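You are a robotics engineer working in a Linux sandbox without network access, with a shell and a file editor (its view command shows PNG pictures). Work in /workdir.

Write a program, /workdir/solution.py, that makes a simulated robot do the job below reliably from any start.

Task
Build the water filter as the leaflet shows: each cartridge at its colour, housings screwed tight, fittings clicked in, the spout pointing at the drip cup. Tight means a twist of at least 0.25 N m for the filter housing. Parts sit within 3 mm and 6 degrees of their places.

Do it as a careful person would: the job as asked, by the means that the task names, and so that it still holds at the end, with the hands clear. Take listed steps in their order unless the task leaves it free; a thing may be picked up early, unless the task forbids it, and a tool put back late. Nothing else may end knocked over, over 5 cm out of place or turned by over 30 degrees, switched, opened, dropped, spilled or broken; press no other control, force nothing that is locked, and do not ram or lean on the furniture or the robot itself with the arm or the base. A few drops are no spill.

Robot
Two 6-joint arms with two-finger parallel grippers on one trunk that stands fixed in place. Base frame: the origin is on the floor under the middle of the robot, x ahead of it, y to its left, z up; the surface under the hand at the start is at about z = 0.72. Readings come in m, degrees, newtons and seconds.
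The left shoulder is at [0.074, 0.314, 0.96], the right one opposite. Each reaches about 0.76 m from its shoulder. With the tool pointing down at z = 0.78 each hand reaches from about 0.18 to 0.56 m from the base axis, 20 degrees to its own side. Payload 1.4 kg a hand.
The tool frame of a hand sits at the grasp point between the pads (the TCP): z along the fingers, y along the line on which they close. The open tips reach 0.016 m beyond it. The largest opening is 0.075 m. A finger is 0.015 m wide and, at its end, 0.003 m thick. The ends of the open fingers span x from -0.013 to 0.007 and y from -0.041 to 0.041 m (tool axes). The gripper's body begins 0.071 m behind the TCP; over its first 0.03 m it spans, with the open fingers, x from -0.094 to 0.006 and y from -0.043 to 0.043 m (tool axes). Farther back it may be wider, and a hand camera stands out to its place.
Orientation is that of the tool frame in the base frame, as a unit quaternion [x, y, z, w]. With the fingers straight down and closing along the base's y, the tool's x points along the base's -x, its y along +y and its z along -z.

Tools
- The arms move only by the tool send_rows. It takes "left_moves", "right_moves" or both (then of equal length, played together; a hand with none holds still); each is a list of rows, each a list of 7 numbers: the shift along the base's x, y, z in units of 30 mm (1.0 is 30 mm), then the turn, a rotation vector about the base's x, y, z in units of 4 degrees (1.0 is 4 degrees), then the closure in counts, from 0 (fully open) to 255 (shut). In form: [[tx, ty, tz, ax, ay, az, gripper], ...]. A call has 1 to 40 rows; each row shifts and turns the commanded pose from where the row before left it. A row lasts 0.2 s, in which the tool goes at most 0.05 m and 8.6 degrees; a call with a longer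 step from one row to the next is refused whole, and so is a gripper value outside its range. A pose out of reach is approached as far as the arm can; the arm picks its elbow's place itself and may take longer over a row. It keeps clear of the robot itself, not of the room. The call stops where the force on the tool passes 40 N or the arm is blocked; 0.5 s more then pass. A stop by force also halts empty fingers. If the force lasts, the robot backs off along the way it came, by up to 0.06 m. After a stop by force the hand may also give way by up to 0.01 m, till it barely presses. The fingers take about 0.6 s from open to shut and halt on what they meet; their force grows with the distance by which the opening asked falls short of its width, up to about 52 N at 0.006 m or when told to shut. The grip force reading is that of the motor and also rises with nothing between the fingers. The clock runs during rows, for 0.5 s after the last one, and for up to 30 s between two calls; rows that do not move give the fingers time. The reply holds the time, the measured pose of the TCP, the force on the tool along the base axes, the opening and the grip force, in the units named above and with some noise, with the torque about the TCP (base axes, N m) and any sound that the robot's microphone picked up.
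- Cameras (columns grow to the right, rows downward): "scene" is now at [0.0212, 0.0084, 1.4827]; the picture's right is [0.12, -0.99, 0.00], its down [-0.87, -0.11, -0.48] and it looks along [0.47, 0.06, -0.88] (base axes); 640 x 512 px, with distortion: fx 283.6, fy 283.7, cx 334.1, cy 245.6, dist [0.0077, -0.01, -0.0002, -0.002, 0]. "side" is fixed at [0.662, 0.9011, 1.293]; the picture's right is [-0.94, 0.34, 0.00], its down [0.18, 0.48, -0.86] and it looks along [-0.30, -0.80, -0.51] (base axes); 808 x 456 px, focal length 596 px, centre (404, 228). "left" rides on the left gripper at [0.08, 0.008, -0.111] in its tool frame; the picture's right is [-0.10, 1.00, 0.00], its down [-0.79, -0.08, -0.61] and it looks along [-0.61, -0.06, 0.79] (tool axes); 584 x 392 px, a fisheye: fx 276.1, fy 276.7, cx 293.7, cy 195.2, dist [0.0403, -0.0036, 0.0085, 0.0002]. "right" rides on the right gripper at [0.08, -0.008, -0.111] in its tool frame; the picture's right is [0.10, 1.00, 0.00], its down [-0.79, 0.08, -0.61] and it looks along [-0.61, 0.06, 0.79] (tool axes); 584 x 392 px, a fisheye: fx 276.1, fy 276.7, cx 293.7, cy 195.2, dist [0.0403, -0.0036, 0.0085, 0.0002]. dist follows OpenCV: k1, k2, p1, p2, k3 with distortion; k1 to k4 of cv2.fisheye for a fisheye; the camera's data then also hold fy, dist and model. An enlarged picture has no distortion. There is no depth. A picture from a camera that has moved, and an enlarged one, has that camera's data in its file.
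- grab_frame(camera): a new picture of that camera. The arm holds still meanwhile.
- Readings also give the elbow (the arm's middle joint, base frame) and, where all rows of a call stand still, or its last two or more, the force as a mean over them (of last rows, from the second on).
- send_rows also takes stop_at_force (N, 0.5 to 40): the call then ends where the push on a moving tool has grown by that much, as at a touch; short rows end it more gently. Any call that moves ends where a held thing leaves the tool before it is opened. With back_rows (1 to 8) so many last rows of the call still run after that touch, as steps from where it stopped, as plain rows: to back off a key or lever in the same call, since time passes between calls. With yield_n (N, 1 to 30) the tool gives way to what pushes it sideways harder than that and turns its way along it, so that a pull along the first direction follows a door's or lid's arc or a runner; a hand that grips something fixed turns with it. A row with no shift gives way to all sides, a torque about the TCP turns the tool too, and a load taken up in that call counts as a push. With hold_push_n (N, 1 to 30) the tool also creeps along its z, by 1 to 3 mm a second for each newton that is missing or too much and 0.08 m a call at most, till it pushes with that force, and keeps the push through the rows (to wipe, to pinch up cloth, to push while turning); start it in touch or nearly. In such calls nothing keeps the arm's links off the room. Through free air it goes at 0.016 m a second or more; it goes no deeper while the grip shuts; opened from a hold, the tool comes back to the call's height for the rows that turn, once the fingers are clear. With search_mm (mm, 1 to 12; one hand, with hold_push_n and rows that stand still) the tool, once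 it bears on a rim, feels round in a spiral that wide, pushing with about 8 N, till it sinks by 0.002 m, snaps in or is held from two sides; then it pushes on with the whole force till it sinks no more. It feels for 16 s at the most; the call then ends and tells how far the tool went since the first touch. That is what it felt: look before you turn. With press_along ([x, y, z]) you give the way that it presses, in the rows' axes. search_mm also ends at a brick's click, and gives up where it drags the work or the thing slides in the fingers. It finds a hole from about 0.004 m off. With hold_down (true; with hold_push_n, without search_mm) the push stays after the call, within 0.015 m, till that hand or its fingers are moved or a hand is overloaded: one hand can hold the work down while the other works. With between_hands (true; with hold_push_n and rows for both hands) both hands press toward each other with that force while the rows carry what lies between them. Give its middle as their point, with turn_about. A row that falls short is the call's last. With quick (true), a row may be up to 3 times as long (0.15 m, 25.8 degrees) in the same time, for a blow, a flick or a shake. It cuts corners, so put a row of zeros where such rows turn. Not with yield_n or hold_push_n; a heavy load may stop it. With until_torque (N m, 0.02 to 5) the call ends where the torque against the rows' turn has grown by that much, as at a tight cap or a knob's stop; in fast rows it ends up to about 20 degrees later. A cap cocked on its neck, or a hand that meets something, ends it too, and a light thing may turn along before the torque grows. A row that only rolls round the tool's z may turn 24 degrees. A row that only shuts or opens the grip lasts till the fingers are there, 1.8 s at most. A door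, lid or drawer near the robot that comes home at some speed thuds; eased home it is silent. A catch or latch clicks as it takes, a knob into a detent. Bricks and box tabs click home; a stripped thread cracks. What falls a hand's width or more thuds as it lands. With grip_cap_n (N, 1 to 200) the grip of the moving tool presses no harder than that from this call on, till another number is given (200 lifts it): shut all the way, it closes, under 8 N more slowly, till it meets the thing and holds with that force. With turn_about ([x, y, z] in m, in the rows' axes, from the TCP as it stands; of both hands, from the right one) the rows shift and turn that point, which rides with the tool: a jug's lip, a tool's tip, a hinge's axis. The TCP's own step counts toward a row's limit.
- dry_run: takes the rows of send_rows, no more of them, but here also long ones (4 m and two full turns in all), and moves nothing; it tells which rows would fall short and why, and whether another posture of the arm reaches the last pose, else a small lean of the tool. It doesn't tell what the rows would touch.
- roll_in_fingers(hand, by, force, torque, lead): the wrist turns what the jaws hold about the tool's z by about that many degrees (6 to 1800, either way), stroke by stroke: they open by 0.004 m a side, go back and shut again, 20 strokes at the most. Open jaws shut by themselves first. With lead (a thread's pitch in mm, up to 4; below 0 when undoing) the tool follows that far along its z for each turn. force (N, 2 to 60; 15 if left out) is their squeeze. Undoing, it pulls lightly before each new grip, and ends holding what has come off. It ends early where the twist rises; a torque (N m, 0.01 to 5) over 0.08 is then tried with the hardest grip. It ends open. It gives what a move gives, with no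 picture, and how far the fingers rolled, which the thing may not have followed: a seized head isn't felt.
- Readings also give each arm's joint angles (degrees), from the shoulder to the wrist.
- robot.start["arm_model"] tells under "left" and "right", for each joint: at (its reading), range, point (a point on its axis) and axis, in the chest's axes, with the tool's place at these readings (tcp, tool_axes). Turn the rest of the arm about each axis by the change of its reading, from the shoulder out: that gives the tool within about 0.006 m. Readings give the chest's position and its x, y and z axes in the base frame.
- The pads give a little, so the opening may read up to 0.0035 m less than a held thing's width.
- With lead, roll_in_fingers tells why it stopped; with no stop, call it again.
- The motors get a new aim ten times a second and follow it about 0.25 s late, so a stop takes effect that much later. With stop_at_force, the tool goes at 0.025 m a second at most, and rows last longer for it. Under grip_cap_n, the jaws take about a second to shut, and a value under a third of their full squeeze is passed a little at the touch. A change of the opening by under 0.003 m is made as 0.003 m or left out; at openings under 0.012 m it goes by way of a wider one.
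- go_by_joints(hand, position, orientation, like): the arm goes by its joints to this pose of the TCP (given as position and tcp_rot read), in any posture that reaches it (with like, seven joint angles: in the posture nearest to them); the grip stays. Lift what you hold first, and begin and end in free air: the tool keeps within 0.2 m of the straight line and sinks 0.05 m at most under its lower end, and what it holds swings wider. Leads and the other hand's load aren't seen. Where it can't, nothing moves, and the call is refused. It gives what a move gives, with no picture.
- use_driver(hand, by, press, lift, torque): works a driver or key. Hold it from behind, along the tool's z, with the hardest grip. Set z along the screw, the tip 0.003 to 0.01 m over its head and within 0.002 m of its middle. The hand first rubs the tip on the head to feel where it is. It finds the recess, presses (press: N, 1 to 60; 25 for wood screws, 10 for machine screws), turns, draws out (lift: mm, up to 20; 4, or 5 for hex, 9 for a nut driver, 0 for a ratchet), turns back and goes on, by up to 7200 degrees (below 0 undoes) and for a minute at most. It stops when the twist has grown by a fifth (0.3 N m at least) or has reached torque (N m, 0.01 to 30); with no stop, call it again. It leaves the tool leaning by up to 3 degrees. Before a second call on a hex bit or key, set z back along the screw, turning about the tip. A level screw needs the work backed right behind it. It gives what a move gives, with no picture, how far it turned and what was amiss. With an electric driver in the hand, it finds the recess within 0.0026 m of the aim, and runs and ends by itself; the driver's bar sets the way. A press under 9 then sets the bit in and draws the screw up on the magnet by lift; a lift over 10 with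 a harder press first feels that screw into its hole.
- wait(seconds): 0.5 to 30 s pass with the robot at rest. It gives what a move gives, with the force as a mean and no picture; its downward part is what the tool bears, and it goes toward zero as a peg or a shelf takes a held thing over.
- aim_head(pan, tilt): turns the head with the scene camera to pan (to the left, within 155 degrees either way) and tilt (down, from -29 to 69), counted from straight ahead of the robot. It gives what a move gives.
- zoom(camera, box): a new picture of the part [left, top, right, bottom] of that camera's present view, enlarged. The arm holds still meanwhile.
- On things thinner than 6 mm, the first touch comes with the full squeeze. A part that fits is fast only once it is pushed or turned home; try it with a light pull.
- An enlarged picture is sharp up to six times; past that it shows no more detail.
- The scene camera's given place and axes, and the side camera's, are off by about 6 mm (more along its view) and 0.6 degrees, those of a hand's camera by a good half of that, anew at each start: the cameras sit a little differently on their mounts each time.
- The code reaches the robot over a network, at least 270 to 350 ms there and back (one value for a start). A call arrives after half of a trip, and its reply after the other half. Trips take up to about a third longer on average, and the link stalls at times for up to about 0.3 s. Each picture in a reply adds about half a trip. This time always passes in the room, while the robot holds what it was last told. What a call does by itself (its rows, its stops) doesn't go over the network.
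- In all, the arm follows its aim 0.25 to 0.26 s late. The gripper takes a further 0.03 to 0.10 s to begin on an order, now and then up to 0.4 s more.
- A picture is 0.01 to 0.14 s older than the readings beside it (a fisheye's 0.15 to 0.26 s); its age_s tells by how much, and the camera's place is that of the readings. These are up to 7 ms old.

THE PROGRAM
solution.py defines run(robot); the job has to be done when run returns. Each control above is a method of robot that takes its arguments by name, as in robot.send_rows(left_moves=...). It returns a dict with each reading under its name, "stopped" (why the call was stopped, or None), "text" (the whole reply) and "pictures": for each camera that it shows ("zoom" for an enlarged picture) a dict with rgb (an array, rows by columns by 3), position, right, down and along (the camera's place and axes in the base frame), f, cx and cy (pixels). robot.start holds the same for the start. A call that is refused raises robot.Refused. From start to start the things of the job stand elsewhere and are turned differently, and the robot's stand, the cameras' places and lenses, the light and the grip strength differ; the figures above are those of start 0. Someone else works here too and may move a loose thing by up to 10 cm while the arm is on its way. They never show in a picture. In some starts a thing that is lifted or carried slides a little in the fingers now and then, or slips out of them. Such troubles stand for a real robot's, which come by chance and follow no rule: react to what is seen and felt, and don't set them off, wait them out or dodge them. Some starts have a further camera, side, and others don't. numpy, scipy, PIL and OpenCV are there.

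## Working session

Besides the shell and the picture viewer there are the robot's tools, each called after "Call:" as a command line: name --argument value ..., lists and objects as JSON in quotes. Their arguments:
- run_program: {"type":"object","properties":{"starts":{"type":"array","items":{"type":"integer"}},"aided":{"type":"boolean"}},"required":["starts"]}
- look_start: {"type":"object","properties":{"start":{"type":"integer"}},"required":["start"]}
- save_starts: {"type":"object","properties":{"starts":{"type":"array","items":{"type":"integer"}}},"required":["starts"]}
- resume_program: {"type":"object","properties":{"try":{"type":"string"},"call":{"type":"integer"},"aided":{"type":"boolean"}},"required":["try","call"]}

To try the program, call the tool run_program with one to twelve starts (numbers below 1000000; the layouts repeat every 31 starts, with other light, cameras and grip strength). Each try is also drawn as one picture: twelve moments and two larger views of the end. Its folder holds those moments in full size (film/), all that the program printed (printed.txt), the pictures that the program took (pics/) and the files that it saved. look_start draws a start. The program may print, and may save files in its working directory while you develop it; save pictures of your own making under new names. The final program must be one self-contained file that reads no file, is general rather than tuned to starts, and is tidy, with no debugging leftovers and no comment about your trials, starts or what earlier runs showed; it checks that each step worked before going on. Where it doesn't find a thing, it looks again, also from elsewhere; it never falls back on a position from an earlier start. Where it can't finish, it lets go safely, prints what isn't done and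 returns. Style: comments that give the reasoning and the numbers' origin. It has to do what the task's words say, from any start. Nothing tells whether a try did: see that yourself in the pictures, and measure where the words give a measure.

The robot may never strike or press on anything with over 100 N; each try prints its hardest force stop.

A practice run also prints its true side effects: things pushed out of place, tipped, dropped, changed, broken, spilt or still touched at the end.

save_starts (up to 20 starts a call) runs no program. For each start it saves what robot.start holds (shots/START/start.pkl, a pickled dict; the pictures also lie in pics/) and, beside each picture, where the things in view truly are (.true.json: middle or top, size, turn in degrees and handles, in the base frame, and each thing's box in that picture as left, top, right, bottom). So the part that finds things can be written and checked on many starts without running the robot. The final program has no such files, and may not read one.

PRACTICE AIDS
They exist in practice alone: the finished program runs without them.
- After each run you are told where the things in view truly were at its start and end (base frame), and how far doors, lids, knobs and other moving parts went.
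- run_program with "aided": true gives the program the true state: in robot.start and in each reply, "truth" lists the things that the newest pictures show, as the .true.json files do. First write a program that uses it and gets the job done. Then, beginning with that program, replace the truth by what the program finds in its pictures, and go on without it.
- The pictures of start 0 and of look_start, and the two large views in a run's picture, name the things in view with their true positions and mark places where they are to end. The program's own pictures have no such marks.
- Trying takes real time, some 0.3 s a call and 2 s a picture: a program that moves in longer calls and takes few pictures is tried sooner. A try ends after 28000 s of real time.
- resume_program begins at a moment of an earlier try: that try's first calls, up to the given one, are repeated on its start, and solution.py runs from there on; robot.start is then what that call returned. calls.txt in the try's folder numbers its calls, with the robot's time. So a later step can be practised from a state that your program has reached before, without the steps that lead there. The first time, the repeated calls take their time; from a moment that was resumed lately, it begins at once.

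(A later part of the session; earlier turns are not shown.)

Call:
run_program --starts '[27,28,29,30,56,79,78,105,71,51,57,85]'

```text
start 27: the program ran to its end; ended at 1733 s after 752 calls; force stops 0; side effects: none; picture: runs/046_start27/film.png
truly, at the start (base frame, m): water filter base middle [0.437, 0.043, 0.75], turned -90.0 degrees; seal ring middle [0.248, 0.157, 0.734], turned -96.0 degrees; sediment cartridge middle [0.262, 0.231, 0.777], turned -89.0 degrees; spacer disc middle [0.314, -0.12, 0.725], turned -82.0 degrees; seal ring middle [0.239, 0.07, 0.734], turned -96.0 degrees; carbon cartridge middle [0.406, 0.255, 0.777], turned 153.0 degrees; spacer disc middle [0.46, -0.342, 0.725], turned -126.0 degrees; seal ring middle [0.23, -0.018, 0.734], turned -96.0 degrees; ceramic cartridge middle [0.475, 0.264, 0.777], turned -20.0 degrees; spacer disc middle [0.539, -0.253, 0.725], turned 33.0 degrees; drip cup middle [0.227, -0.179, 0.73], turned -98.0 degrees; drip grid middle [0.226, 0.289, 0.733], turned 2.0 degrees; filter housing middle [0.252, 0.436, 0.748], turned 116.0 degrees; filter housing middle [0.413, 0.364, 0.748], turned 149.0 degrees; filter housing middle [0.609, 0.411, 0.748], turned -74.0 degrees; inlet nipple middle [0.446, -0.183, 0.73], turned 16.0 degrees
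truly, at the end (base frame, m): water filter base middle [0.437, 0.043, 0.75], turned -90.0 degrees; seal ring middle [0.467, -0.045, 0.758], turned -15.0 degrees; sediment cartridge middle [0.467, 0.131, 0.813], turned -179.0 degrees; spacer disc middle [0.467, -0.045, 0.866], turned -43.0 degrees; seal ring middle [0.466, 0.131, 0.758], turned 153.0 degrees; carbon cartridge middle [0.467, 0.043, 0.813], turned 103.0 degrees; spacer disc middle [0.466, 0.132, 0.866], turned -73.0 degrees; seal ring middle [0.467, 0.043, 0.758], turned 55.0 degrees; ceramic cartridge middle [0.467, -0.045, 0.813], turned 9.0 degrees; spacer disc middle [0.466, 0.043, 0.866], turned 45.0 degrees; drip cup middle [0.387, 0.08, 0.744], turned 90.0 degrees; drip grid middle [0.388, 0.079, 0.751], turned 90.0 degrees; filter housing middle [0.467, -0.045, 0.825], turned 155.0 degrees; filter housing middle [0.467, 0.043, 0.825], turned 145.0 degrees; filter housing middle [0.466, 0.131, 0.825], turned 81.0 degrees; inlet nipple middle [0.386, 0.155, 0.764], turned -148.0 degrees
The water filter is built.
calls 752 troubles 2

start 28: the program ran to its end; ended at 1901 s after 795 calls; force stops 0; side effects: none; picture: runs/046_start28/film.png
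truly, at the start (base frame, m): water filter base middle [0.475, 0.0, 0.75], turned -93.0 degrees; seal ring middle [0.322, 0.086, 0.734], turned -89.0 degrees; sediment cartridge middle [0.409, 0.208, 0.777], turned 5.0 degrees; spacer disc middle [0.312, -0.417, 0.725], turned -133.0 degrees; seal ring middle [0.323, -0.002, 0.734], turned -89.0 degrees; carbon cartridge middle [0.483, 0.212, 0.777], turned -20.0 degrees; spacer disc middle [0.648, -0.267, 0.725], turned -175.0 degrees; seal ring middle [0.325, -0.09, 0.734], turned -89.0 degrees; ceramic cartridge middle [0.545, 0.184, 0.777], turned -86.0 degrees; spacer disc middle [0.527, -0.201, 0.725], turned -113.0 degrees; drip cup middle [0.273, -0.2, 0.73], turned 171.0 degrees; drip grid middle [0.312, 0.231, 0.733], turned -48.0 degrees; filter housing middle [0.356, 0.394, 0.748], turned -38.0 degrees; filter housing middle [0.432, 0.292, 0.785], turned -85.0 degrees; filter housing middle [0.599, 0.284, 0.748], turned -167.0 degrees; inlet nipple middle [0.427, -0.355, 0.73], turned 35.0 degrees
truly, at the end (base frame, m): water filter base middle [0.474, 0.0, 0.75], turned -93.0 degrees; seal ring middle [0.508, 0.087, 0.758], turned 133.0 degrees; sediment cartridge middle [0.509, 0.086, 0.813], turned -38.0 degrees; spacer disc middle [0.508, 0.086, 0.866], turned -28.0 degrees; seal ring middle [0.5, -0.09, 0.758], turned -153.0 degrees; carbon cartridge middle [0.504, -0.001, 0.813], turned -83.0 degrees; spacer disc middle [0.499, -0.089, 0.866], turned -180.0 degrees; seal ring middle [0.504, -0.002, 0.758], turned -144.0 degrees; ceramic cartridge middle [0.499, -0.089, 0.813], turned 172.0 degrees; spacer disc middle [0.504, -0.002, 0.866], turned -164.0 degrees; drip cup middle [0.426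, 0.04, 0.744], turned 87.0 degrees; drip grid middle [0.427, 0.039, 0.751], turned -93.0 degrees; filter housing middle [0.504, -0.002, 0.825], turned 167.0 degrees; filter housing middle [0.499, -0.09, 0.825], turned -165.0 degrees; filter housing middle [0.509, 0.086, 0.825], turned 169.0 degrees; inlet nipple middle [0.431, 0.115, 0.764], turned 149.0 degrees
The water filter is built.
calls 795 troubles 2

start 29: the program ran to its end; ended at 3577 s after 1751 calls; force stops 0; side effects: none; picture: runs/046_start29/film.png
truly, at the start (base frame, m): water filter base middle [0.491, 0.032, 0.75], turned -92.0 degrees; seal ring middle [0.305, 0.12, 0.734], turned -101.0 degrees; sediment cartridge middle [0.288, 0.197, 0.777], turned -102.0 degrees; spacer disc middle [0.586, -0.399, 0.725], turned -90.0 degrees; seal ring middle [0.288, 0.033, 0.734], turned -101.0 degrees; carbon cartridge middle [0.474, 0.235, 0.777], turned 83.0 degrees; spacer disc middle [0.358, -0.42, 0.725], turned -37.0 degrees; seal ring middle [0.271, -0.053, 0.734], turned -101.0 degrees; ceramic cartridge middle [0.54, 0.248, 0.777], turned 58.0 degrees; spacer disc middle [0.542, -0.175, 0.725], turned -127.0 degrees; drip cup middle [0.309, -0.154, 0.73], turned 77.0 degrees; drip grid middle [0.365, 0.397, 0.733], turned -60.0 degrees; filter housing middle [0.317, 0.303, 0.785], turned -103.0 degrees; filter housing middle [0.443, 0.305, 0.785], turned -90.0 degrees; filter housing middle [0.528, 0.358, 0.748], turned 42.0 degrees; inlet nipple middle [0.299, -0.374, 0.73], turned 153.0 degrees
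truly, at the end (base frame, m): water filter base middle [0.49, 0.032, 0.75], turned -92.0 degrees; seal ring middle [0.522, 0.119, 0.758], turned 141.0 degrees; sediment cartridge middle [0.523, 0.118, 0.813], turned -164.0 degrees; spacer disc middle [0.523, 0.119, 0.866], turned -46.0 degrees; seal ring middle [0.519, 0.032, 0.758], turned -24.0 degrees; carbon cartridge middle [0.519, 0.031, 0.813], turned 21.0 degrees; spacer disc middle [0.516, -0.057, 0.866], turned -37.0 degrees; seal ring middle [0.516, -0.057, 0.758], turned -173.0 degrees; ceramic cartridge middle [0.516, -0.057, 0.813], turned 97.0 degrees; spacer disc middle [0.519, 0.031, 0.866], turned -76.0 degrees; drip cup middle [0.441, 0.07, 0.744], turned 88.0 degrees; drip grid middle [0.442, 0.069, 0.751], turned -92.0 degrees; filter housing middle [0.52, 0.031, 0.825], turned -171.0 degrees; filter housing middle [0.516, -0.057, 0.825], turned -178.0 degrees; filter housing middle [0.523, 0.119, 0.825], turned -73.0 degrees; inlet nipple middle [0.444, 0.146, 0.764], turned -149.0 degrees
Stopped: no grip serves for the knob
Not done: knob, spout
calls 1751 troubles 22

start 30: the program ran to its end; ended at 1867 s after 783 calls; force stops 0; side effects: none; picture: runs/046_start30/film.png
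truly, at the start (base frame, m): water filter base middle [0.404, 0.041, 0.75], turned -86.0 degrees; seal ring middle [0.256, 0.094, 0.734], turned -86.0 degrees; sediment cartridge middle [0.358, 0.251, 0.777], turned 97.0 degrees; spacer disc middle [0.214, -0.301, 0.725], turned -81.0 degrees; seal ring middle [0.262, 0.006, 0.734], turned -86.0 degrees; carbon cartridge middle [0.422, 0.298, 0.777], turned 65.0 degrees; spacer disc middle [0.619, -0.206, 0.725], turned 122.0 degrees; seal ring middle [0.268, -0.081, 0.734], turned -86.0 degrees; ceramic cartridge middle [0.643, 0.33, 0.777], turned -64.0 degrees; spacer disc middle [0.334, -0.33, 0.725], turned 123.0 degrees; drip cup middle [0.25, -0.165, 0.73], turned -172.0 degrees; drip grid middle [0.337, 0.325, 0.733], turned 98.0 degrees; filter housing middle [0.235, 0.39, 0.748], turned -106.0 degrees; filter housing middle [0.388, 0.42, 0.748], turned 12.0 degrees; filter housing middle [0.528, 0.388, 0.748], turned 136.0 degrees; inlet nipple middle [0.418, -0.308, 0.73], turned -110.0 degrees
truly, at the end (base frame, m): water filter base middle [0.404, 0.041, 0.75], turned -86.0 degrees; seal ring middle [0.428, 0.131, 0.758], turned -26.0 degrees; sediment cartridge middle [0.428, 0.13, 0.813], turned 40.0 degrees; spacer disc middle [0.439, -0.045, 0.866], turned -142.0 degrees; seal ring middle [0.44, -0.045, 0.758], turned -36.0 degrees; carbon cartridge middle [0.434, 0.043, 0.813], turned 70.0 degrees; spacer disc middle [0.434, 0.043, 0.866], turned 106.0 degrees; seal ring middle [0.434, 0.044, 0.758], turned 5.0 degrees; ceramic cartridge middle [0.44, -0.045, 0.813], turned -81.0 degrees; spacer disc middle [0.428, 0.13, 0.866], turned -143.0 degrees; drip cup middle [0.352, 0.073, 0.744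], turned -86.0 degrees; drip grid middle [0.353, 0.072, 0.751], turned 94.0 degrees; filter housing middle [0.44, -0.045, 0.825], turned -170.0 degrees; filter housing middle [0.428, 0.131, 0.825], turned 148.0 degrees; filter housing middle [0.434, 0.043, 0.825], turned 173.0 degrees; inlet nipple middle [0.346, 0.149, 0.764], turned 119.0 degrees
The water filter is built.
calls 783 troubles 4

start 56: the program ran to its end; ended at 1854 s after 809 calls; force stops 1, the hardest at 40 N; side effects: none; picture: runs/046_start56/film.png
truly, at the start (base frame, m): water filter base middle [0.477, -0.008, 0.75], turned -90.0 degrees; seal ring middle [0.307, 0.109, 0.734], turned -80.0 degrees; sediment cartridge middle [0.34, 0.2, 0.777], turned 96.0 degrees; spacer disc middle [0.271, -0.391, 0.725], turned 123.0 degrees; seal ring middle [0.322, 0.022, 0.734], turned -80.0 degrees; carbon cartridge middle [0.399, 0.231, 0.777], turned -13.0 degrees; spacer disc middle [0.563, -0.236, 0.725], turned -2.0 degrees; seal ring middle [0.337, -0.065, 0.734], turned -80.0 degrees; ceramic cartridge middle [0.534, 0.199, 0.777], turned 161.0 degrees; spacer disc middle [0.478, -0.368, 0.725], turned 163.0 degrees; drip cup middle [0.261, -0.182, 0.73], turned -141.0 degrees; drip grid middle [0.273, 0.281, 0.733], turned -87.0 degrees; filter housing middle [0.352, 0.337, 0.785], turned -86.0 degrees; filter housing middle [0.442, 0.339, 0.748], turned -55.0 degrees; filter housing middle [0.606, 0.343, 0.748], turned -69.0 degrees; inlet nipple middle [0.228, 0.015, 0.73], turned -62.0 degrees
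truly, at the end (base frame, m): water filter base middle [0.478, -0.008, 0.75], turned -90.0 degrees; seal ring middle [0.508, 0.08, 0.758], turned 131.0 degrees; sediment cartridge middle [0.508, 0.08, 0.813], turned 37.0 degrees; spacer disc middle [0.506, -0.096, 0.866], turned 29.0 degrees; seal ring middle [0.507, -0.096, 0.758], turned 21.0 degrees; carbon cartridge middle [0.507, -0.008, 0.813], turned -103.0 degrees; spacer disc middle [0.508, 0.079, 0.866], turned -57.0 degrees; seal ring middle [0.508, -0.008, 0.758], turned 49.0 degrees; ceramic cartridge middle [0.507, -0.096, 0.813], turned 85.0 degrees; spacer disc middle [0.507, -0.008, 0.866], turned 172.0 degrees; drip cup middle [0.428, 0.029, 0.744], turned -91.0 degrees; drip grid middle [0.429, 0.028, 0.751], turned -91.0 degrees; filter housing middle [0.508, -0.009, 0.825], turned -172.0 degrees; filter housing middle [0.508, 0.079, 0.825], turned 139.0 degrees; filter housing middle [0.507, -0.097, 0.825], turned 38.0 degrees; inlet nipple middle [0.429, 0.104, 0.764], turned -170.0 degrees
The water filter is built.
calls 809 troubles 4

start 79: the program ran to its end; ended at 1898 s after 827 calls; force stops 0; side effects: none; picture: runs/046_start79/film.png
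truly, at the start (base frame, m): water filter base middle [0.484, -0.049, 0.75], turned -95.0 degrees; seal ring middle [0.318, 0.08, 0.734], turned -97.0 degrees; sediment cartridge middle [0.372, 0.195, 0.777], turned 25.0 degrees; spacer disc middle [0.3, -0.276, 0.725], turned -115.0 degrees; seal ring middle [0.307, -0.007, 0.734], turned -97.0 degrees; carbon cartridge middle [0.558, 0.163, 0.777], turned 176.0 degrees; spacer disc middle [0.499, -0.378, 0.725], turned -89.0 degrees; seal ring middle [0.296, -0.095, 0.734], turned -97.0 degrees; ceramic cartridge middle [0.458, 0.201, 0.777], turned -162.0 degrees; spacer disc middle [0.28, -0.388, 0.725], turned 99.0 degrees; drip cup middle [0.283, -0.19, 0.73], turned -90.0 degrees; drip grid middle [0.289, 0.19, 0.733], turned -97.0 degrees; filter housing middle [0.33, 0.363, 0.748], turned 58.0 degrees; filter housing middle [0.452, 0.35, 0.785], turned -104.0 degrees; filter housing middle [0.648, 0.356, 0.748], turned 142.0 degrees; inlet nipple middle [0.294, -0.268, 0.74], turned 178.0 degrees
truly, at the end (base frame, m): water filter base middle [0.484, -0.049, 0.75], turned -95.0 degrees; seal ring middle [0.522, 0.036, 0.758], turned 138.0 degrees; sediment cartridge middle [0.522, 0.036, 0.813], turned -1.0 degrees; spacer disc middle [0.507, -0.14, 0.866], turned 175.0 degrees; seal ring middle [0.514, -0.051, 0.758], turned 56.0 degrees; carbon cartridge middle [0.514, -0.052, 0.813], turned 100.0 degrees; spacer disc middle [0.522, 0.036, 0.866], turned -64.0 degrees; seal ring middle [0.507, -0.139, 0.758], turned 35.0 degrees; ceramic cartridge middle [0.507, -0.139, 0.813], turned 114.0 degrees; spacer disc middle [0.514, -0.052, 0.866], turned -112.0 degrees; drip cup middle [0.438, -0.009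, 0.744], turned -95.0 degrees; drip grid middle [0.438, -0.01, 0.751], turned -95.0 degrees; filter housing middle [0.506, -0.14, 0.825], turned 169.0 degrees; filter housing middle [0.514, -0.052, 0.825], turned -97.0 degrees; filter housing middle [0.522, 0.036, 0.825], turned 124.0 degrees; inlet nipple middle [0.444, 0.067, 0.764], turned -135.0 degrees
The water filter is built.
calls 827 troubles 2

start 78: the program ran to its end; ended at 1967 s after 827 calls; force stops 1, the hardest at 40 N; side effects: none; picture: runs/046_start78/film.png
truly, at the start (base frame, m): water filter base middle [0.456, 0.07, 0.75], turned 76.0 degrees; seal ring middle [0.291, 0.156, 0.734], turned -98.0 degrees; sediment cartridge middle [0.36, 0.262, 0.777], turned -94.0 degrees; spacer disc middle [0.515, -0.164, 0.725], turned -152.0 degrees; seal ring middle [0.28, 0.068, 0.734], turned -98.0 degrees; carbon cartridge middle [0.449, 0.288, 0.777], turned 149.0 degrees; spacer disc middle [0.358, -0.343, 0.725], turned -116.0 degrees; seal ring middle [0.268, -0.019, 0.734], turned -98.0 degrees; ceramic cartridge middle [0.66, 0.32, 0.777], turned 15.0 degrees; spacer disc middle [0.273, -0.293, 0.725], turned -92.0 degrees; drip cup middle [0.303, -0.147, 0.73], turned -108.0 degrees; drip grid middle [0.277, 0.293, 0.733], turned -91.0 degrees; filter housing middle [0.359, 0.374, 0.748], turned 94.0 degrees; filter housing middle [0.529, 0.32, 0.785], turned -88.0 degrees; filter housing middle [0.52, 0.433, 0.748], turned 28.0 degrees; inlet nipple middle [0.543, -0.235, 0.73], turned 79.0 degrees
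truly, at the end (base frame, m): water filter base middle [0.455, 0.07, 0.75], turned 76.0 degrees; seal ring middle [0.405, -0.008, 0.758], turned -45.0 degrees; sediment cartridge middle [0.404, -0.008, 0.813], turned -158.0 degrees; spacer disc middle [0.448, 0.163, 0.866], turned 149.0 degrees; seal ring middle [0.449, 0.162, 0.758], turned 169.0 degrees; carbon cartridge middle [0.426, 0.078, 0.813], turned 109.0 degrees; spacer disc middle [0.404, -0.008, 0.866], turned -69.0 degrees; seal ring middle [0.426, 0.079, 0.758], turned 99.0 degrees; ceramic cartridge middle [0.448, 0.162, 0.813], turned 0.0 degrees; spacer disc middle [0.426, 0.077, 0.866], turned -120.0 degrees; drip cup middle [0.496, 0.021, 0.744], turned -104.0 degrees; drip grid middle [0.495, 0.022, 0.751], turned -105.0 degrees; filter housing middle [0.404, -0.008, 0.825], turned -178.0 degrees; filter housing middle [0.426, 0.078, 0.825], turned -127.0 degrees; filter housing middle [0.448, 0.163, 0.825], turned 121.0 degrees; inlet nipple middle [0.476, -0.051, 0.764], turned -128.0 degrees
The water filter is built.
calls 827 troubles 5

start 105: the program ran to its end; ended at 2254 s after 933 calls; force stops 0; side effects: none; picture: runs/046_start105/film.png
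truly, at the start (base frame, m): water filter base middle [0.487, -0.012, 0.75], turned 92.0 degrees; seal ring middle [0.282, 0.09, 0.734], turned -93.0 degrees; sediment cartridge middle [0.354, 0.269, 0.777], turned 175.0 degrees; spacer disc middle [0.358, -0.035, 0.725], turned -81.0 degrees; seal ring middle [0.277, 0.003, 0.734], turned -93.0 degrees; carbon cartridge middle [0.376, 0.194, 0.777], turned -165.0 degrees; spacer disc middle [0.656, -0.336, 0.725], turned 103.0 degrees; seal ring middle [0.272, -0.085, 0.734], turned -93.0 degrees; ceramic cartridge middle [0.48, 0.184, 0.777], turned -3.0 degrees; spacer disc middle [0.47, -0.223, 0.725], turned 120.0 degrees; drip cup middle [0.324, -0.189, 0.73], turned 173.0 degrees; drip grid middle [0.277, 0.205, 0.733], turned -121.0 degrees; filter housing middle [0.302, 0.391, 0.748], turned 99.0 degrees; filter housing middle [0.443, 0.305, 0.785], turned -90.0 degrees; filter housing middle [0.535, 0.308, 0.748], turned 11.0 degrees; inlet nipple middle [0.452, -0.38, 0.73], turned 158.0 degrees
truly, at the end (base frame, m): water filter base middle [0.488, -0.012, 0.75], turned 92.0 degrees; seal ring middle [0.458, -0.014, 0.758], turned -20.0 degrees; sediment cartridge middle [0.461, -0.101, 0.813], turned 177.0 degrees; spacer disc middle [0.454, 0.075, 0.866], turned -134.0 degrees; seal ring middle [0.455, 0.075, 0.758], turned 147.0 degrees; carbon cartridge middle [0.458, -0.013, 0.813], turned 117.0 degrees; spacer disc middle [0.461, -0.101, 0.866], turned 136.0 degrees; seal ring middle [0.461, -0.101, 0.758], turned -163.0 degrees; ceramic cartridge middle [0.454, 0.075, 0.813], turned -53.0 degrees; spacer disc middle [0.458, -0.013, 0.866], turned -149.0 degrees; drip cup middle [0.54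, -0.048, 0.744], turned -88.0 degrees; drip grid middle [0.54, -0.049, 0.751], turned -88.0 degrees; filter housing middle [0.461, -0.101, 0.825], turned 175.0 degrees; filter housing middle [0.458, -0.013, 0.825], turned -66.0 degrees; filter housing middle [0.454, 0.075, 0.825], turned 86.0 degrees; inlet nipple middle [0.542, -0.122, 0.764], turned -108.0 degrees
The water filter is built.
calls 933 troubles 3

start 71: the program ran to its end; ended at 2877 s after 1284 calls; force stops 0; side effects: none; picture: runs/046_start71/film.png
truly, at the start (base frame, m): water filter base middle [0.461, -0.053, 0.75], turned 90.0 degrees; seal ring middle [0.291, 0.042, 0.734], turned -87.0 degrees; sediment cartridge middle [0.265, 0.234, 0.777], turned -89.0 degrees; spacer disc middle [0.313, -0.474, 0.725], turned -103.0 degrees; seal ring middle [0.295, -0.046, 0.734], turned -87.0 degrees; carbon cartridge middle [0.47, 0.143, 0.777], turned -89.0 degrees; spacer disc middle [0.551, -0.469, 0.725], turned 85.0 degrees; seal ring middle [0.3, -0.133, 0.734], turned -87.0 degrees; ceramic cartridge middle [0.541, 0.19, 0.777], turned -67.0 degrees; drip cup middle [0.267, -0.249, 0.73], turned -83.0 degrees; drip grid middle [0.298, 0.159, 0.733], turned -163.0 degrees; filter housing middle [0.298, 0.361, 0.748], turned 80.0 degrees; filter housing middle [0.415, 0.228, 0.785], turned -58.0 degrees; filter housing middle [0.577, 0.299, 0.748], turned -155.0 degrees; inlet nipple middle [0.358, -0.495, 0.73], turned -9.0 degrees; spout middle [0.432, -0.308, 0.794], turned -99.0 degrees
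truly, at the end (base frame, m): water filter base middle [0.461, -0.054, 0.75], turned 90.0 degrees; seal ring middle [0.432, -0.141, 0.758], turned 11.0 degrees; sediment cartridge middle [0.431, -0.141, 0.813], turned -138.0 degrees; spacer disc middle [0.431, -0.053, 0.866], turned 20.0 degrees; seal ring middle [0.432, 0.035, 0.758], turned 78.0 degrees; carbon cartridge middle [0.431, -0.053, 0.813], turned -120.0 degrees; spacer disc middle [0.432, 0.035, 0.866], turned -145.0 degrees; seal ring middle [0.432, -0.053, 0.758], turned -61.0 degrees; ceramic cartridge middle [0.432, 0.035, 0.813], turned -17.0 degrees; spacer disc middle [0.431, -0.142, 0.866], turned 166.0 degrees; drip cup middle [0.513, -0.091, 0.744], turned -90.0 degrees; drip grid middle [0.514, -0.09, 0.751], turned -90.0 degrees; filter housing middle [0.431, -0.053, 0.825], turned -166.0 degrees; filter housing middle [0.431, -0.141, 0.825], turned -64.0 degrees; filter housing middle [0.432, 0.035, 0.825], turned 97.0 degrees; inlet nipple middle [0.511, -0.166, 0.764], turned -7.0 degrees
Stopped: the spout is not found
Not done: spout
calls 1284 troubles 11

start 51: the program ran to its end; ended at 1898 s after 776 calls; force stops 0; side effects: none; picture: runs/046_start51/film.png
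truly, at the start (base frame, m): water filter base middle [0.463, 0.066, 0.75], turned -88.0 degrees; seal ring middle [0.3, 0.213, 0.734], turned -81.0 degrees; sediment cartridge middle [0.44, 0.33, 0.777], turned -108.0 degrees; spacer disc middle [0.436, -0.125, 0.725], turned -89.0 degrees; seal ring middle [0.314, 0.126, 0.734], turned -81.0 degrees; carbon cartridge middle [0.432, 0.251, 0.777], turned 27.0 degrees; spacer disc middle [0.54, -0.161, 0.725], turned 92.0 degrees; seal ring middle [0.329, 0.04, 0.734], turned -81.0 degrees; ceramic cartridge middle [0.529, 0.253, 0.777], turned -118.0 degrees; spacer disc middle [0.347, -0.347, 0.725], turned 116.0 degrees; drip cup middle [0.297, -0.104, 0.73], turned -86.0 degrees; drip grid middle [0.361, 0.335, 0.733], turned -168.0 degrees; filter housing middle [0.364, 0.441, 0.748], turned -162.0 degrees; filter housing middle [0.502, 0.445, 0.748], turned 60.0 degrees; filter housing middle [0.622, 0.298, 0.748], turned -140.0 degrees; inlet nipple middle [0.362, -0.188, 0.73], turned 12.0 degrees
truly, at the end (base frame, m): water filter base middle [0.463, 0.066, 0.75], turned -88.0 degrees; seal ring middle [0.49, 0.155, 0.758], turned 15.0 degrees; sediment cartridge middle [0.49, 0.154, 0.813], turned -146.0 degrees; spacer disc middle [0.495, -0.021, 0.866], turned -32.0 degrees; seal ring middle [0.493, 0.066, 0.758], turned -17.0 degrees; carbon cartridge middle [0.492, 0.066, 0.813], turned -12.0 degrees; spacer disc middle [0.489, 0.154, 0.866], turned 40.0 degrees; seal ring middle [0.496, -0.022, 0.758], turned 120.0 degrees; ceramic cartridge middle [0.495, -0.022, 0.813], turned 123.0 degrees; spacer disc middle [0.492, 0.067, 0.866], turned -163.0 degrees; drip cup middle [0.412, 0.102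, 0.744], turned -88.0 degrees; drip grid middle [0.413, 0.101, 0.751], turned -88.0 degrees; filter housing middle [0.495, -0.022, 0.825], turned -173.0 degrees; filter housing middle [0.49, 0.154, 0.825], turned 141.0 degrees; filter housing middle [0.493, 0.066, 0.825], turned 144.0 degrees; inlet nipple middle [0.409, 0.176, 0.764], turned 159.0 degrees
The water filter is built.
calls 776 troubles 1

start 57: the program ran to its end; ended at 1605 s after 716 calls; force stops 0; side effects: none; picture: runs/046_start57/film.png
truly, at the start (base frame, m): water filter base middle [0.443, 0.01, 0.75], turned -91.0 degrees; seal ring middle [0.271, 0.11, 0.734], turned -90.0 degrees; sediment cartridge middle [0.335, 0.224, 0.777], turned 180.0 degrees; spacer disc middle [0.518, -0.198, 0.725], turned -82.0 degrees; seal ring middle [0.271, 0.022, 0.734], turned -90.0 degrees; carbon cartridge middle [0.475, 0.208, 0.777], turned -107.0 degrees; spacer disc middle [0.603, -0.369, 0.725], turned 83.0 degrees; seal ring middle [0.27, -0.066, 0.734], turned -90.0 degrees; ceramic cartridge middle [0.548, 0.215, 0.777], turned -1.0 degrees; spacer disc middle [0.613, -0.296, 0.725], turned -109.0 degrees; drip cup middle [0.272, -0.185, 0.73], turned -90.0 degrees; drip grid middle [0.303, 0.339, 0.733], turned -167.0 degrees; filter housing middle [0.411, 0.399, 0.748], turned -20.0 degrees; filter housing middle [0.426, 0.295, 0.785], turned -111.0 degrees; filter housing middle [0.57, 0.376, 0.748], turned 103.0 degrees; inlet nipple middle [0.323, -0.385, 0.73], turned 114.0 degrees
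truly, at the end (base frame, m): water filter base middle [0.443, 0.01, 0.75], turned -91.0 degrees; seal ring middle [0.474, 0.097, 0.758], turned 150.0 degrees; sediment cartridge middle [0.474, 0.097, 0.813], turned 120.0 degrees; spacer disc middle [0.472, -0.079, 0.866], turned -36.0 degrees; seal ring middle [0.472, -0.079, 0.758], turned -147.0 degrees; carbon cartridge middle [0.473, 0.009, 0.813], turned -138.0 degrees; spacer disc middle [0.474, 0.096, 0.866], turned 121.0 degrees; seal ring middle [0.474, 0.009, 0.758], turned -118.0 degrees; ceramic cartridge middle [0.472, -0.079, 0.813], turned 38.0 degrees; spacer disc middle [0.473, 0.009, 0.866], turned -106.0 degrees; drip cup middle [0.394, 0.047, 0.744], turned 89.0 degrees; drip grid middle [0.394, 0.047, 0.751], turned -91.0 degrees; filter housing middle [0.472, -0.079, 0.825], turned -178.0 degrees; filter housing middle [0.473, 0.009, 0.825], turned -169.0 degrees; filter housing middle [0.474, 0.097, 0.825], turned 93.0 degrees; inlet nipple middle [0.395, 0.122, 0.764], turned -92.0 degrees
The water filter is built.
calls 716 troubles 1

start 85: the program ran to its end; ended at 1537 s after 630 calls; force stops 0; side effects: none; picture: runs/046_start85/film.png
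truly, at the start (base frame, m): water filter base middle [0.428, 0.017, 0.75], turned -88.0 degrees; seal ring middle [0.286, 0.092, 0.734], turned -100.0 degrees; sediment cartridge middle [0.286, 0.25, 0.777], turned -95.0 degrees; spacer disc middle [0.458, -0.183, 0.725], turned 46.0 degrees; seal ring middle [0.27, 0.005, 0.734], turned -100.0 degrees; carbon cartridge middle [0.396, 0.202, 0.777], turned 32.0 degrees; spacer disc middle [0.618, -0.323, 0.725], turned -166.0 degrees; seal ring middle [0.254, -0.081, 0.734], turned -100.0 degrees; ceramic cartridge middle [0.465, 0.224, 0.777], turned -85.0 degrees; spacer disc middle [0.541, -0.268, 0.725], turned 13.0 degrees; drip cup middle [0.238, -0.185, 0.73], turned -90.0 degrees; drip grid middle [0.219, 0.174, 0.733], turned -7.0 degrees; filter housing middle [0.397, 0.377, 0.748], turned 14.0 degrees; filter housing middle [0.464, 0.296, 0.785], turned -84.0 degrees; filter housing middle [0.554, 0.364, 0.748], turned 100.0 degrees; inlet nipple middle [0.177, -0.264, 0.73], turned 41.0 degrees
truly, at the end (base frame, m): water filter base middle [0.428, 0.018, 0.75], turned -88.0 degrees; seal ring middle [0.454, 0.107, 0.758], turned 152.0 degrees; sediment cartridge middle [0.454, 0.107, 0.813], turned -72.0 degrees; spacer disc middle [0.462, -0.069, 0.866], turned 116.0 degrees; seal ring middle [0.458, 0.019, 0.758], turned -168.0 degrees; carbon cartridge middle [0.458, 0.019, 0.813], turned -6.0 degrees; spacer disc middle [0.454, 0.107, 0.866], turned -152.0 degrees; seal ring middle [0.462, -0.069, 0.758], turned 29.0 degrees; ceramic cartridge middle [0.461, -0.07, 0.813], turned -154.0 degrees; spacer disc middle [0.458, 0.019, 0.866], turned -7.0 degrees; drip cup middle [0.376, 0.052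, 0.744], turned 93.0 degrees; drip grid middle [0.377, 0.051, 0.751], turned 92.0 degrees; filter housing middle [0.458, 0.019, 0.825], turned 166.0 degrees; filter housing middle [0.461, -0.069, 0.825], turned -138.0 degrees; filter housing middle [0.454, 0.107, 0.825], turned 120.0 degrees; inlet nipple middle [0.424, 0.358, 0.73], turned 15.0 degrees
Stopped: no free way
Not done: knob, inlet nipple, spout
calls 630 troubles 14
```

```bash
cd /workdir; for s in 27 28 30 56 79 78 105 51 57 85 71 29; do echo "== $s"; awk '/CHECKPOINT/{c=$4" "$5" "$6} /TROUBLE/{ $3="";$4=""; print $1, "["c"]", substr($0,index($0,$5),70)}' runs/046_start$s/notes.txt; done
```

```text
== 27
#147 [install seal ring] it does not sit as it should
#159 [install seal ring] it is wedged on its collar
== 28
#158 [install seal ring] the pose is out of reach
#531 [install housing -88] stopped in row 9 (left hand): the held thing left the tool; the comman
== 30
#172 [install ceramic cartridge] it is not where it was
#228 [install ceramic cartridge] it is not where it was
#335 [install housing 88] seen from close by, that grip has no room
#688 [install inlet nipple] it does not click in
== 56
#310 [install housing 88] it is not where it was
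#511 [install housing 88] stopped in row 10 (left hand): the held thing left the tool; the comma
#723 [install knob 112] stopped in row 10 (right hand): the force on the tool passed its limit
#730 [install knob 112] the fingers did not close on it
== 79
#729 [install inlet nipple] it does not click in
#751 [install knob 112] seen from close by, that grip has no room
== 78
#257 [install spacer disc] stopped in row 8 (right hand): the force on the tool passed its limit 
#616 [install knob 112] no free way
#681 [install knob 112] the fingers did not close on it
#698 [install knob 112] no free way
#715 [install knob 112] no free way
== 105
#188 [install carbon cartridge] it is not where it was
#654 [install drip cup] it does not go in
#881 [install spout 45] it does not go in
== 51
#409 [install housing 0] stopped in row 6 (left hand): the held thing left the tool; the comman
== 57
#592 [install drip grid] it does not sit as it should
== 85
#607 [install inlet nipple] no free way
#608 [install inlet nipple] no free way
#609 [install inlet nipple] no free way
#610 [install inlet nipple] no free way
#611 [install inlet nipple] no free way
#612 [install inlet nipple] no free way
#613 [install inlet nipple] no free way
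#614 [install inlet nipple] no free way
#615 [install inlet nipple] no free way
#616 [<lambda> cpu 155] no free way
#617 [<lambda> cpu 155] no free way
#618 [<lambda> cpu 155] no free way
#619 [<lambda> cpu 155] no free way
#620 [<lambda> cpu 155] no free way
== 71
#660 [install knob 112] it is not seen in the fingers
#677 [install knob 112] no free way
#789 [install spout 45] it is not seen in the fingers
#825 [install spout 45] it does not go in
#894 [install spout 45] it does not go in
#919 [install spout 45] it is not seen in the fingers
#947 [install spout 45] it is not where it was
#1031 [install spout 45] the spout is not found
#1115 [install spout 45] the spout is not found
#1199 [install spout 45] the spout is not found
#1283 [install spout 45] the spout is not found
== 29
#122 [take_stock cpu 3] the pose is out of reach
#236 [take_stock cpu 3] not found: housing
#350 [take_stock cpu 3] not found: housing
#458 [take_stock cpu 3] not found: housing
#569 [take_stock cpu 3] not found: housing
#680 [take_stock cpu 3] not found: housing
#817 [install seal ring] it does not sit as it should
#1017 [install spacer disc] it is not seen in the fingers
#1027 [install spacer disc] it is not where it was
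#1105 [install spacer disc] the spacer disc is not found
#1192 [install housing 88] it does not go in
#1397 [install housing -88] it is not where it was
#1603 [install inlet nipple] it does not click in
#1626 [install knob 112] it is not where it was
#1672 [install knob 112] no grip serves for the knob
#1676 [install knob 112] no grip serves for the knob
#1682 [install knob 112] no grip serves for the knob
#1690 [install knob 112] no grip serves for the knob
#1694 [install knob 112] no grip serves for the knob
#1740 [install knob 112] no grip serves for the knob
#1744 [install knob 112] no grip serves for the knob
#1750 [install knob 112] no grip serves for the knob
```

```bash
cd /workdir && ./n 046_start85 575 609 | cut -c1-230; echo; ./n 046_start78 596 720 'land|down|held' | cut -c1-200
```

```text
#575 loose 0.95 n 216 [1.4 -0.6 -0.5 -0.2 0.1 -0.2] 0.67 []
#576 land [0.1 0.4 -0.1]
#577 down [-0.3 -0.5 -0.9]
#578 grip 5.0 20.2 [-0.6 -0.5 -1.1 0 0.2 -0.1]
#580 held 0.72 n 189 [-0.3 -0.5 0.1 0.2 0.2 0.1]
#584 held 0.74 n 190 [-0.3 0.1 0 0.2 -0.3 0]
#585 base 0.90 n 51 [-0.4 -1.4 -0.5 -0.1 -0.1 0.2]
#586 land [-0.6 0.5 -2.2]
#587 land [0.2 1.4 -1.5]
#588 land [-0.4 0 -0.1]
#589 held 0.71 n 189 [0.8 0 -0.1 0 0 0.1]
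#590 base 0.95 n 43 [0.2 0.7 0.1 0.1 -0.2 0.1]
#591 at [0.2 -0.6 6.6] [0 0] [-0.5 0.2 -1.2]
#592 held 0.81 n 167 [-1.1 0.1 0.2 0.1 0.7 0]
#592 at [0.1 -1.6 6.8] [0.1 0.7] [-0.5 0.2 -1.2]
#596 base 0.95 n 192 [0.3 0.2 -0.2 0 0 0]
#596 seated drip grid 0.99 124 [1.1 1.8 -0.2] [-0.1 1.2] 0.05
#596 CHECKPOINT install inlet nipple -112 cpu 115
#596 stops inlet nipple 132 7.76 58 133
#596 target False [0.4 0.2 0.7] 5 12
#596 PLAN inlet nipple 3.46 left 48 0
#601 loose 0.99 n 92 [0.9 0 1.5 0.3 -0.3 -0.2] 1.0 [0.5]
#602 land [1.2 -1.2 -0.1]
#603 down [-0.3 0.8 1.4]
#604 down [0.8 -1.7 0.6]
#605 grip 12.8 41.7 [0.1 -1.2 0 -0.2 0.1 0]
#607 held 0.80 n 84 [-1.7 -0.1 0.5 -1.4 1.4 -3.5]
#607 noway 43.25 [0.8 3.3] [19 34.5 32.2 30.7 -26.1 -74.8] [-64.9 68.5 -38 48.9 -29.8 -111.2]
#607 TROUBLE advance no free way
#608 held 0.80 n 83 [0 0 -0.2 0 0 0]
#608 noway 26.69 [0.8 3.3] [-3.4 49.1 5.3 61.3 -9 -20.4] [-64.9 68.5 -38 48.9 -29.8 -111.2]
#608 TROUBLE advance no free way
#609 held 0.81 n 83 [0 0.1 0.1 0.1 -0.1 0]
#609 noway 26.52 [0.8 3.3] [0.3 49 5.6 61.5 -8.1 -18.6] [-64.9 68.5 -38 48.9 -29.8 -111.2]
#609 TROUBLE advance no free way

#598 base 0.80 n 117 [0.5 -0.5 0.3 -0.2 0 0]
#599 at [1.2 0.6 8.2] [0 -0.1] [-1.7 0.4 -1.2]
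#600 at [1.1 0.7 8.6] [-0.2 -0.1] [-1.7 0.4 -1.2]
#604 base 0.78 n 104 [-0.4 -0.1 -0.2 0.1 0 -0.1]
#604 seated drip grid 0.94 157 [0.2 0.3 0.1] [-0.5 -0.4] -0.18
#604 CHECKPOINT install knob 112 cpu 109
#604 stops knob 192 6.4 127 193
#604 target False [0.3 0.3 0.7] 5 6
#604 PLAN knob 1.6 right 37 4
#610 loose 0.84 n 89 [-2.6 0.7 0.3 -0.1 -0.1 1.6] 1.0 [0.7]
#614 grip 35.0 41.6 [-1.7 -0.6 0.1 0.2 0.1 0.2]
#616 noway 18.09 [3.3 1.1] [62 69.4 -39.9 25.6 43 -44.7] [4.1 46.9 -0.3 12 29.9 -40.2]
#616 TROUBLE advance no free way
#624 loose 0.82 n 90 [1.7 -1.4 -2.3 -3 1.6 -3.1] 0.93 [0.7]
#624 stops inlet nipple 132 6.68 99 133
#624 target False [0.2 -0.3 0.7] 10 11
#624 PLAN inlet nipple 1.3 right 50 35
#627 loose 0.85 n 96 [-1.3 -0.1 1.3 0.9 -0.2 -0.3] 0.74 [0.6]
#630 grip 12.8 38.8 [-0.4 0.5 1 0.1 0.1 0]
#640 loose 0.89 n 97 [-1 0.3 2.5 0 -0.5 0.2] 0.83 [0.6]
#640 target True [0.5 -0.1 0.8] 11 11
#640 PLAN inlet nipple 2.25 right 12 35
#643 loose 0.97 n 93 [0.6 -0.4 2.3 0 -0.4 -0.2] 1.0 [0.5]
#646 grip 18.7 40.7 [-0.7 -0.5 0 -0.1 0.2 0.2]
#654 base 0.80 n 137 [-1.8 0.3 -0.7 -0.1 -0.1 0.2]
#658 base 0.75 n 102 [0.3 0.9 0.1 0.1 -0.1 0.2]
#659 at [-5.8 4.9 13.9] [1.6 -1.6] [1.4 0.1 2.1]
#660 at [2 -1.4 10.9] [0.7 -1.2] [-0.3 -0.8 0]
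#661 at [2 -1.5 10.9] [0.6 -0.9] [-0.3 -0.8 0]
#662 at [1.6 -1.8 7.5] [0.3 -0.6] [1 0.3 0.6]
#663 at [1.7 -1.8 7.5] [0.4 -0.5] [1 0.3 0.6]
#665 push 8 [-1.6 0.3 6.2] False None
#666 push 14 [-1.6 -1.3 12] False None
#667 REPLY stopped in row 9 (right hand): the arm was blocked
#668 push 20 [1.7 -0.9 -3.7] True stopped in row 9 (right hand): the arm was blocked
#672 base 0.73 n 109 [-1 -0.5 -0.2 -0.2 0 -0.1]
#672 seated inlet nipple 1.0 54 [-2.5 1.5 -0.2] [1.1 -1] 0.01
#672 CHECKPOINT install knob 112 cpu 120
#672 stops knob 192 7.47 49 193
#672 target False [0.3 0.3 0.7] 4 6
#672 PLAN knob 2.5 right 19 19
#677 loose 0.91 n 90 [-3.2 3.3 1.8 1 -0.5 3.3] 0.89 [0.7]
#681 grip 0.2 0.0 [0.4 0 0.5 0.1 0 0]
#681 TROUBLE advance the fingers did not close on it
#687 stops knob 192 9.04 17 193
#687 target False [0.3 0.3 0.7] 3 6
#687 PLAN knob 4.01 right 35 2
#691 loose 0.85 n 112 [-3.4 0.9 1.9 0.1 0.1 1.1] 0.36 [0.8]
#696 grip 8.6 41.8 [-1.3 0.2 -1.1 -0.3 0.2 0]
#698 noway 27.22 [1.5 0] [63.1 67.1 -30.8 1.5 5.8 39.3] [-5.6 29.2 36.2 -16.7 -15.5 34.8]
#698 TROUBLE advance no free way
#706 loose 0.90 n 113 [-12.5 -1.7 1.7 -0.1 0.1 0.8] 0.24 [0.8]
#706 stops knob 192 7.91 115 193
#706 target False [0.3 0.3 0.7] 6 6
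#706 PLAN knob 2.54 right 35 2
#709 loose 0.88 n 113 [0.4 0.3 2.3 -0.1 0.1 0.2] 0.29 [0.8]
#713 grip 8.6 41.8 [0.8 1.4 0 0.1 0 0]
#715 noway 19.58 [3.3 0.1] [62.8 67.5 -38.4 25.2 31.6 -6.8] [-7.2 29 36.9 -20.3 2.1 -16]
#715 TROUBLE advance no free way
```

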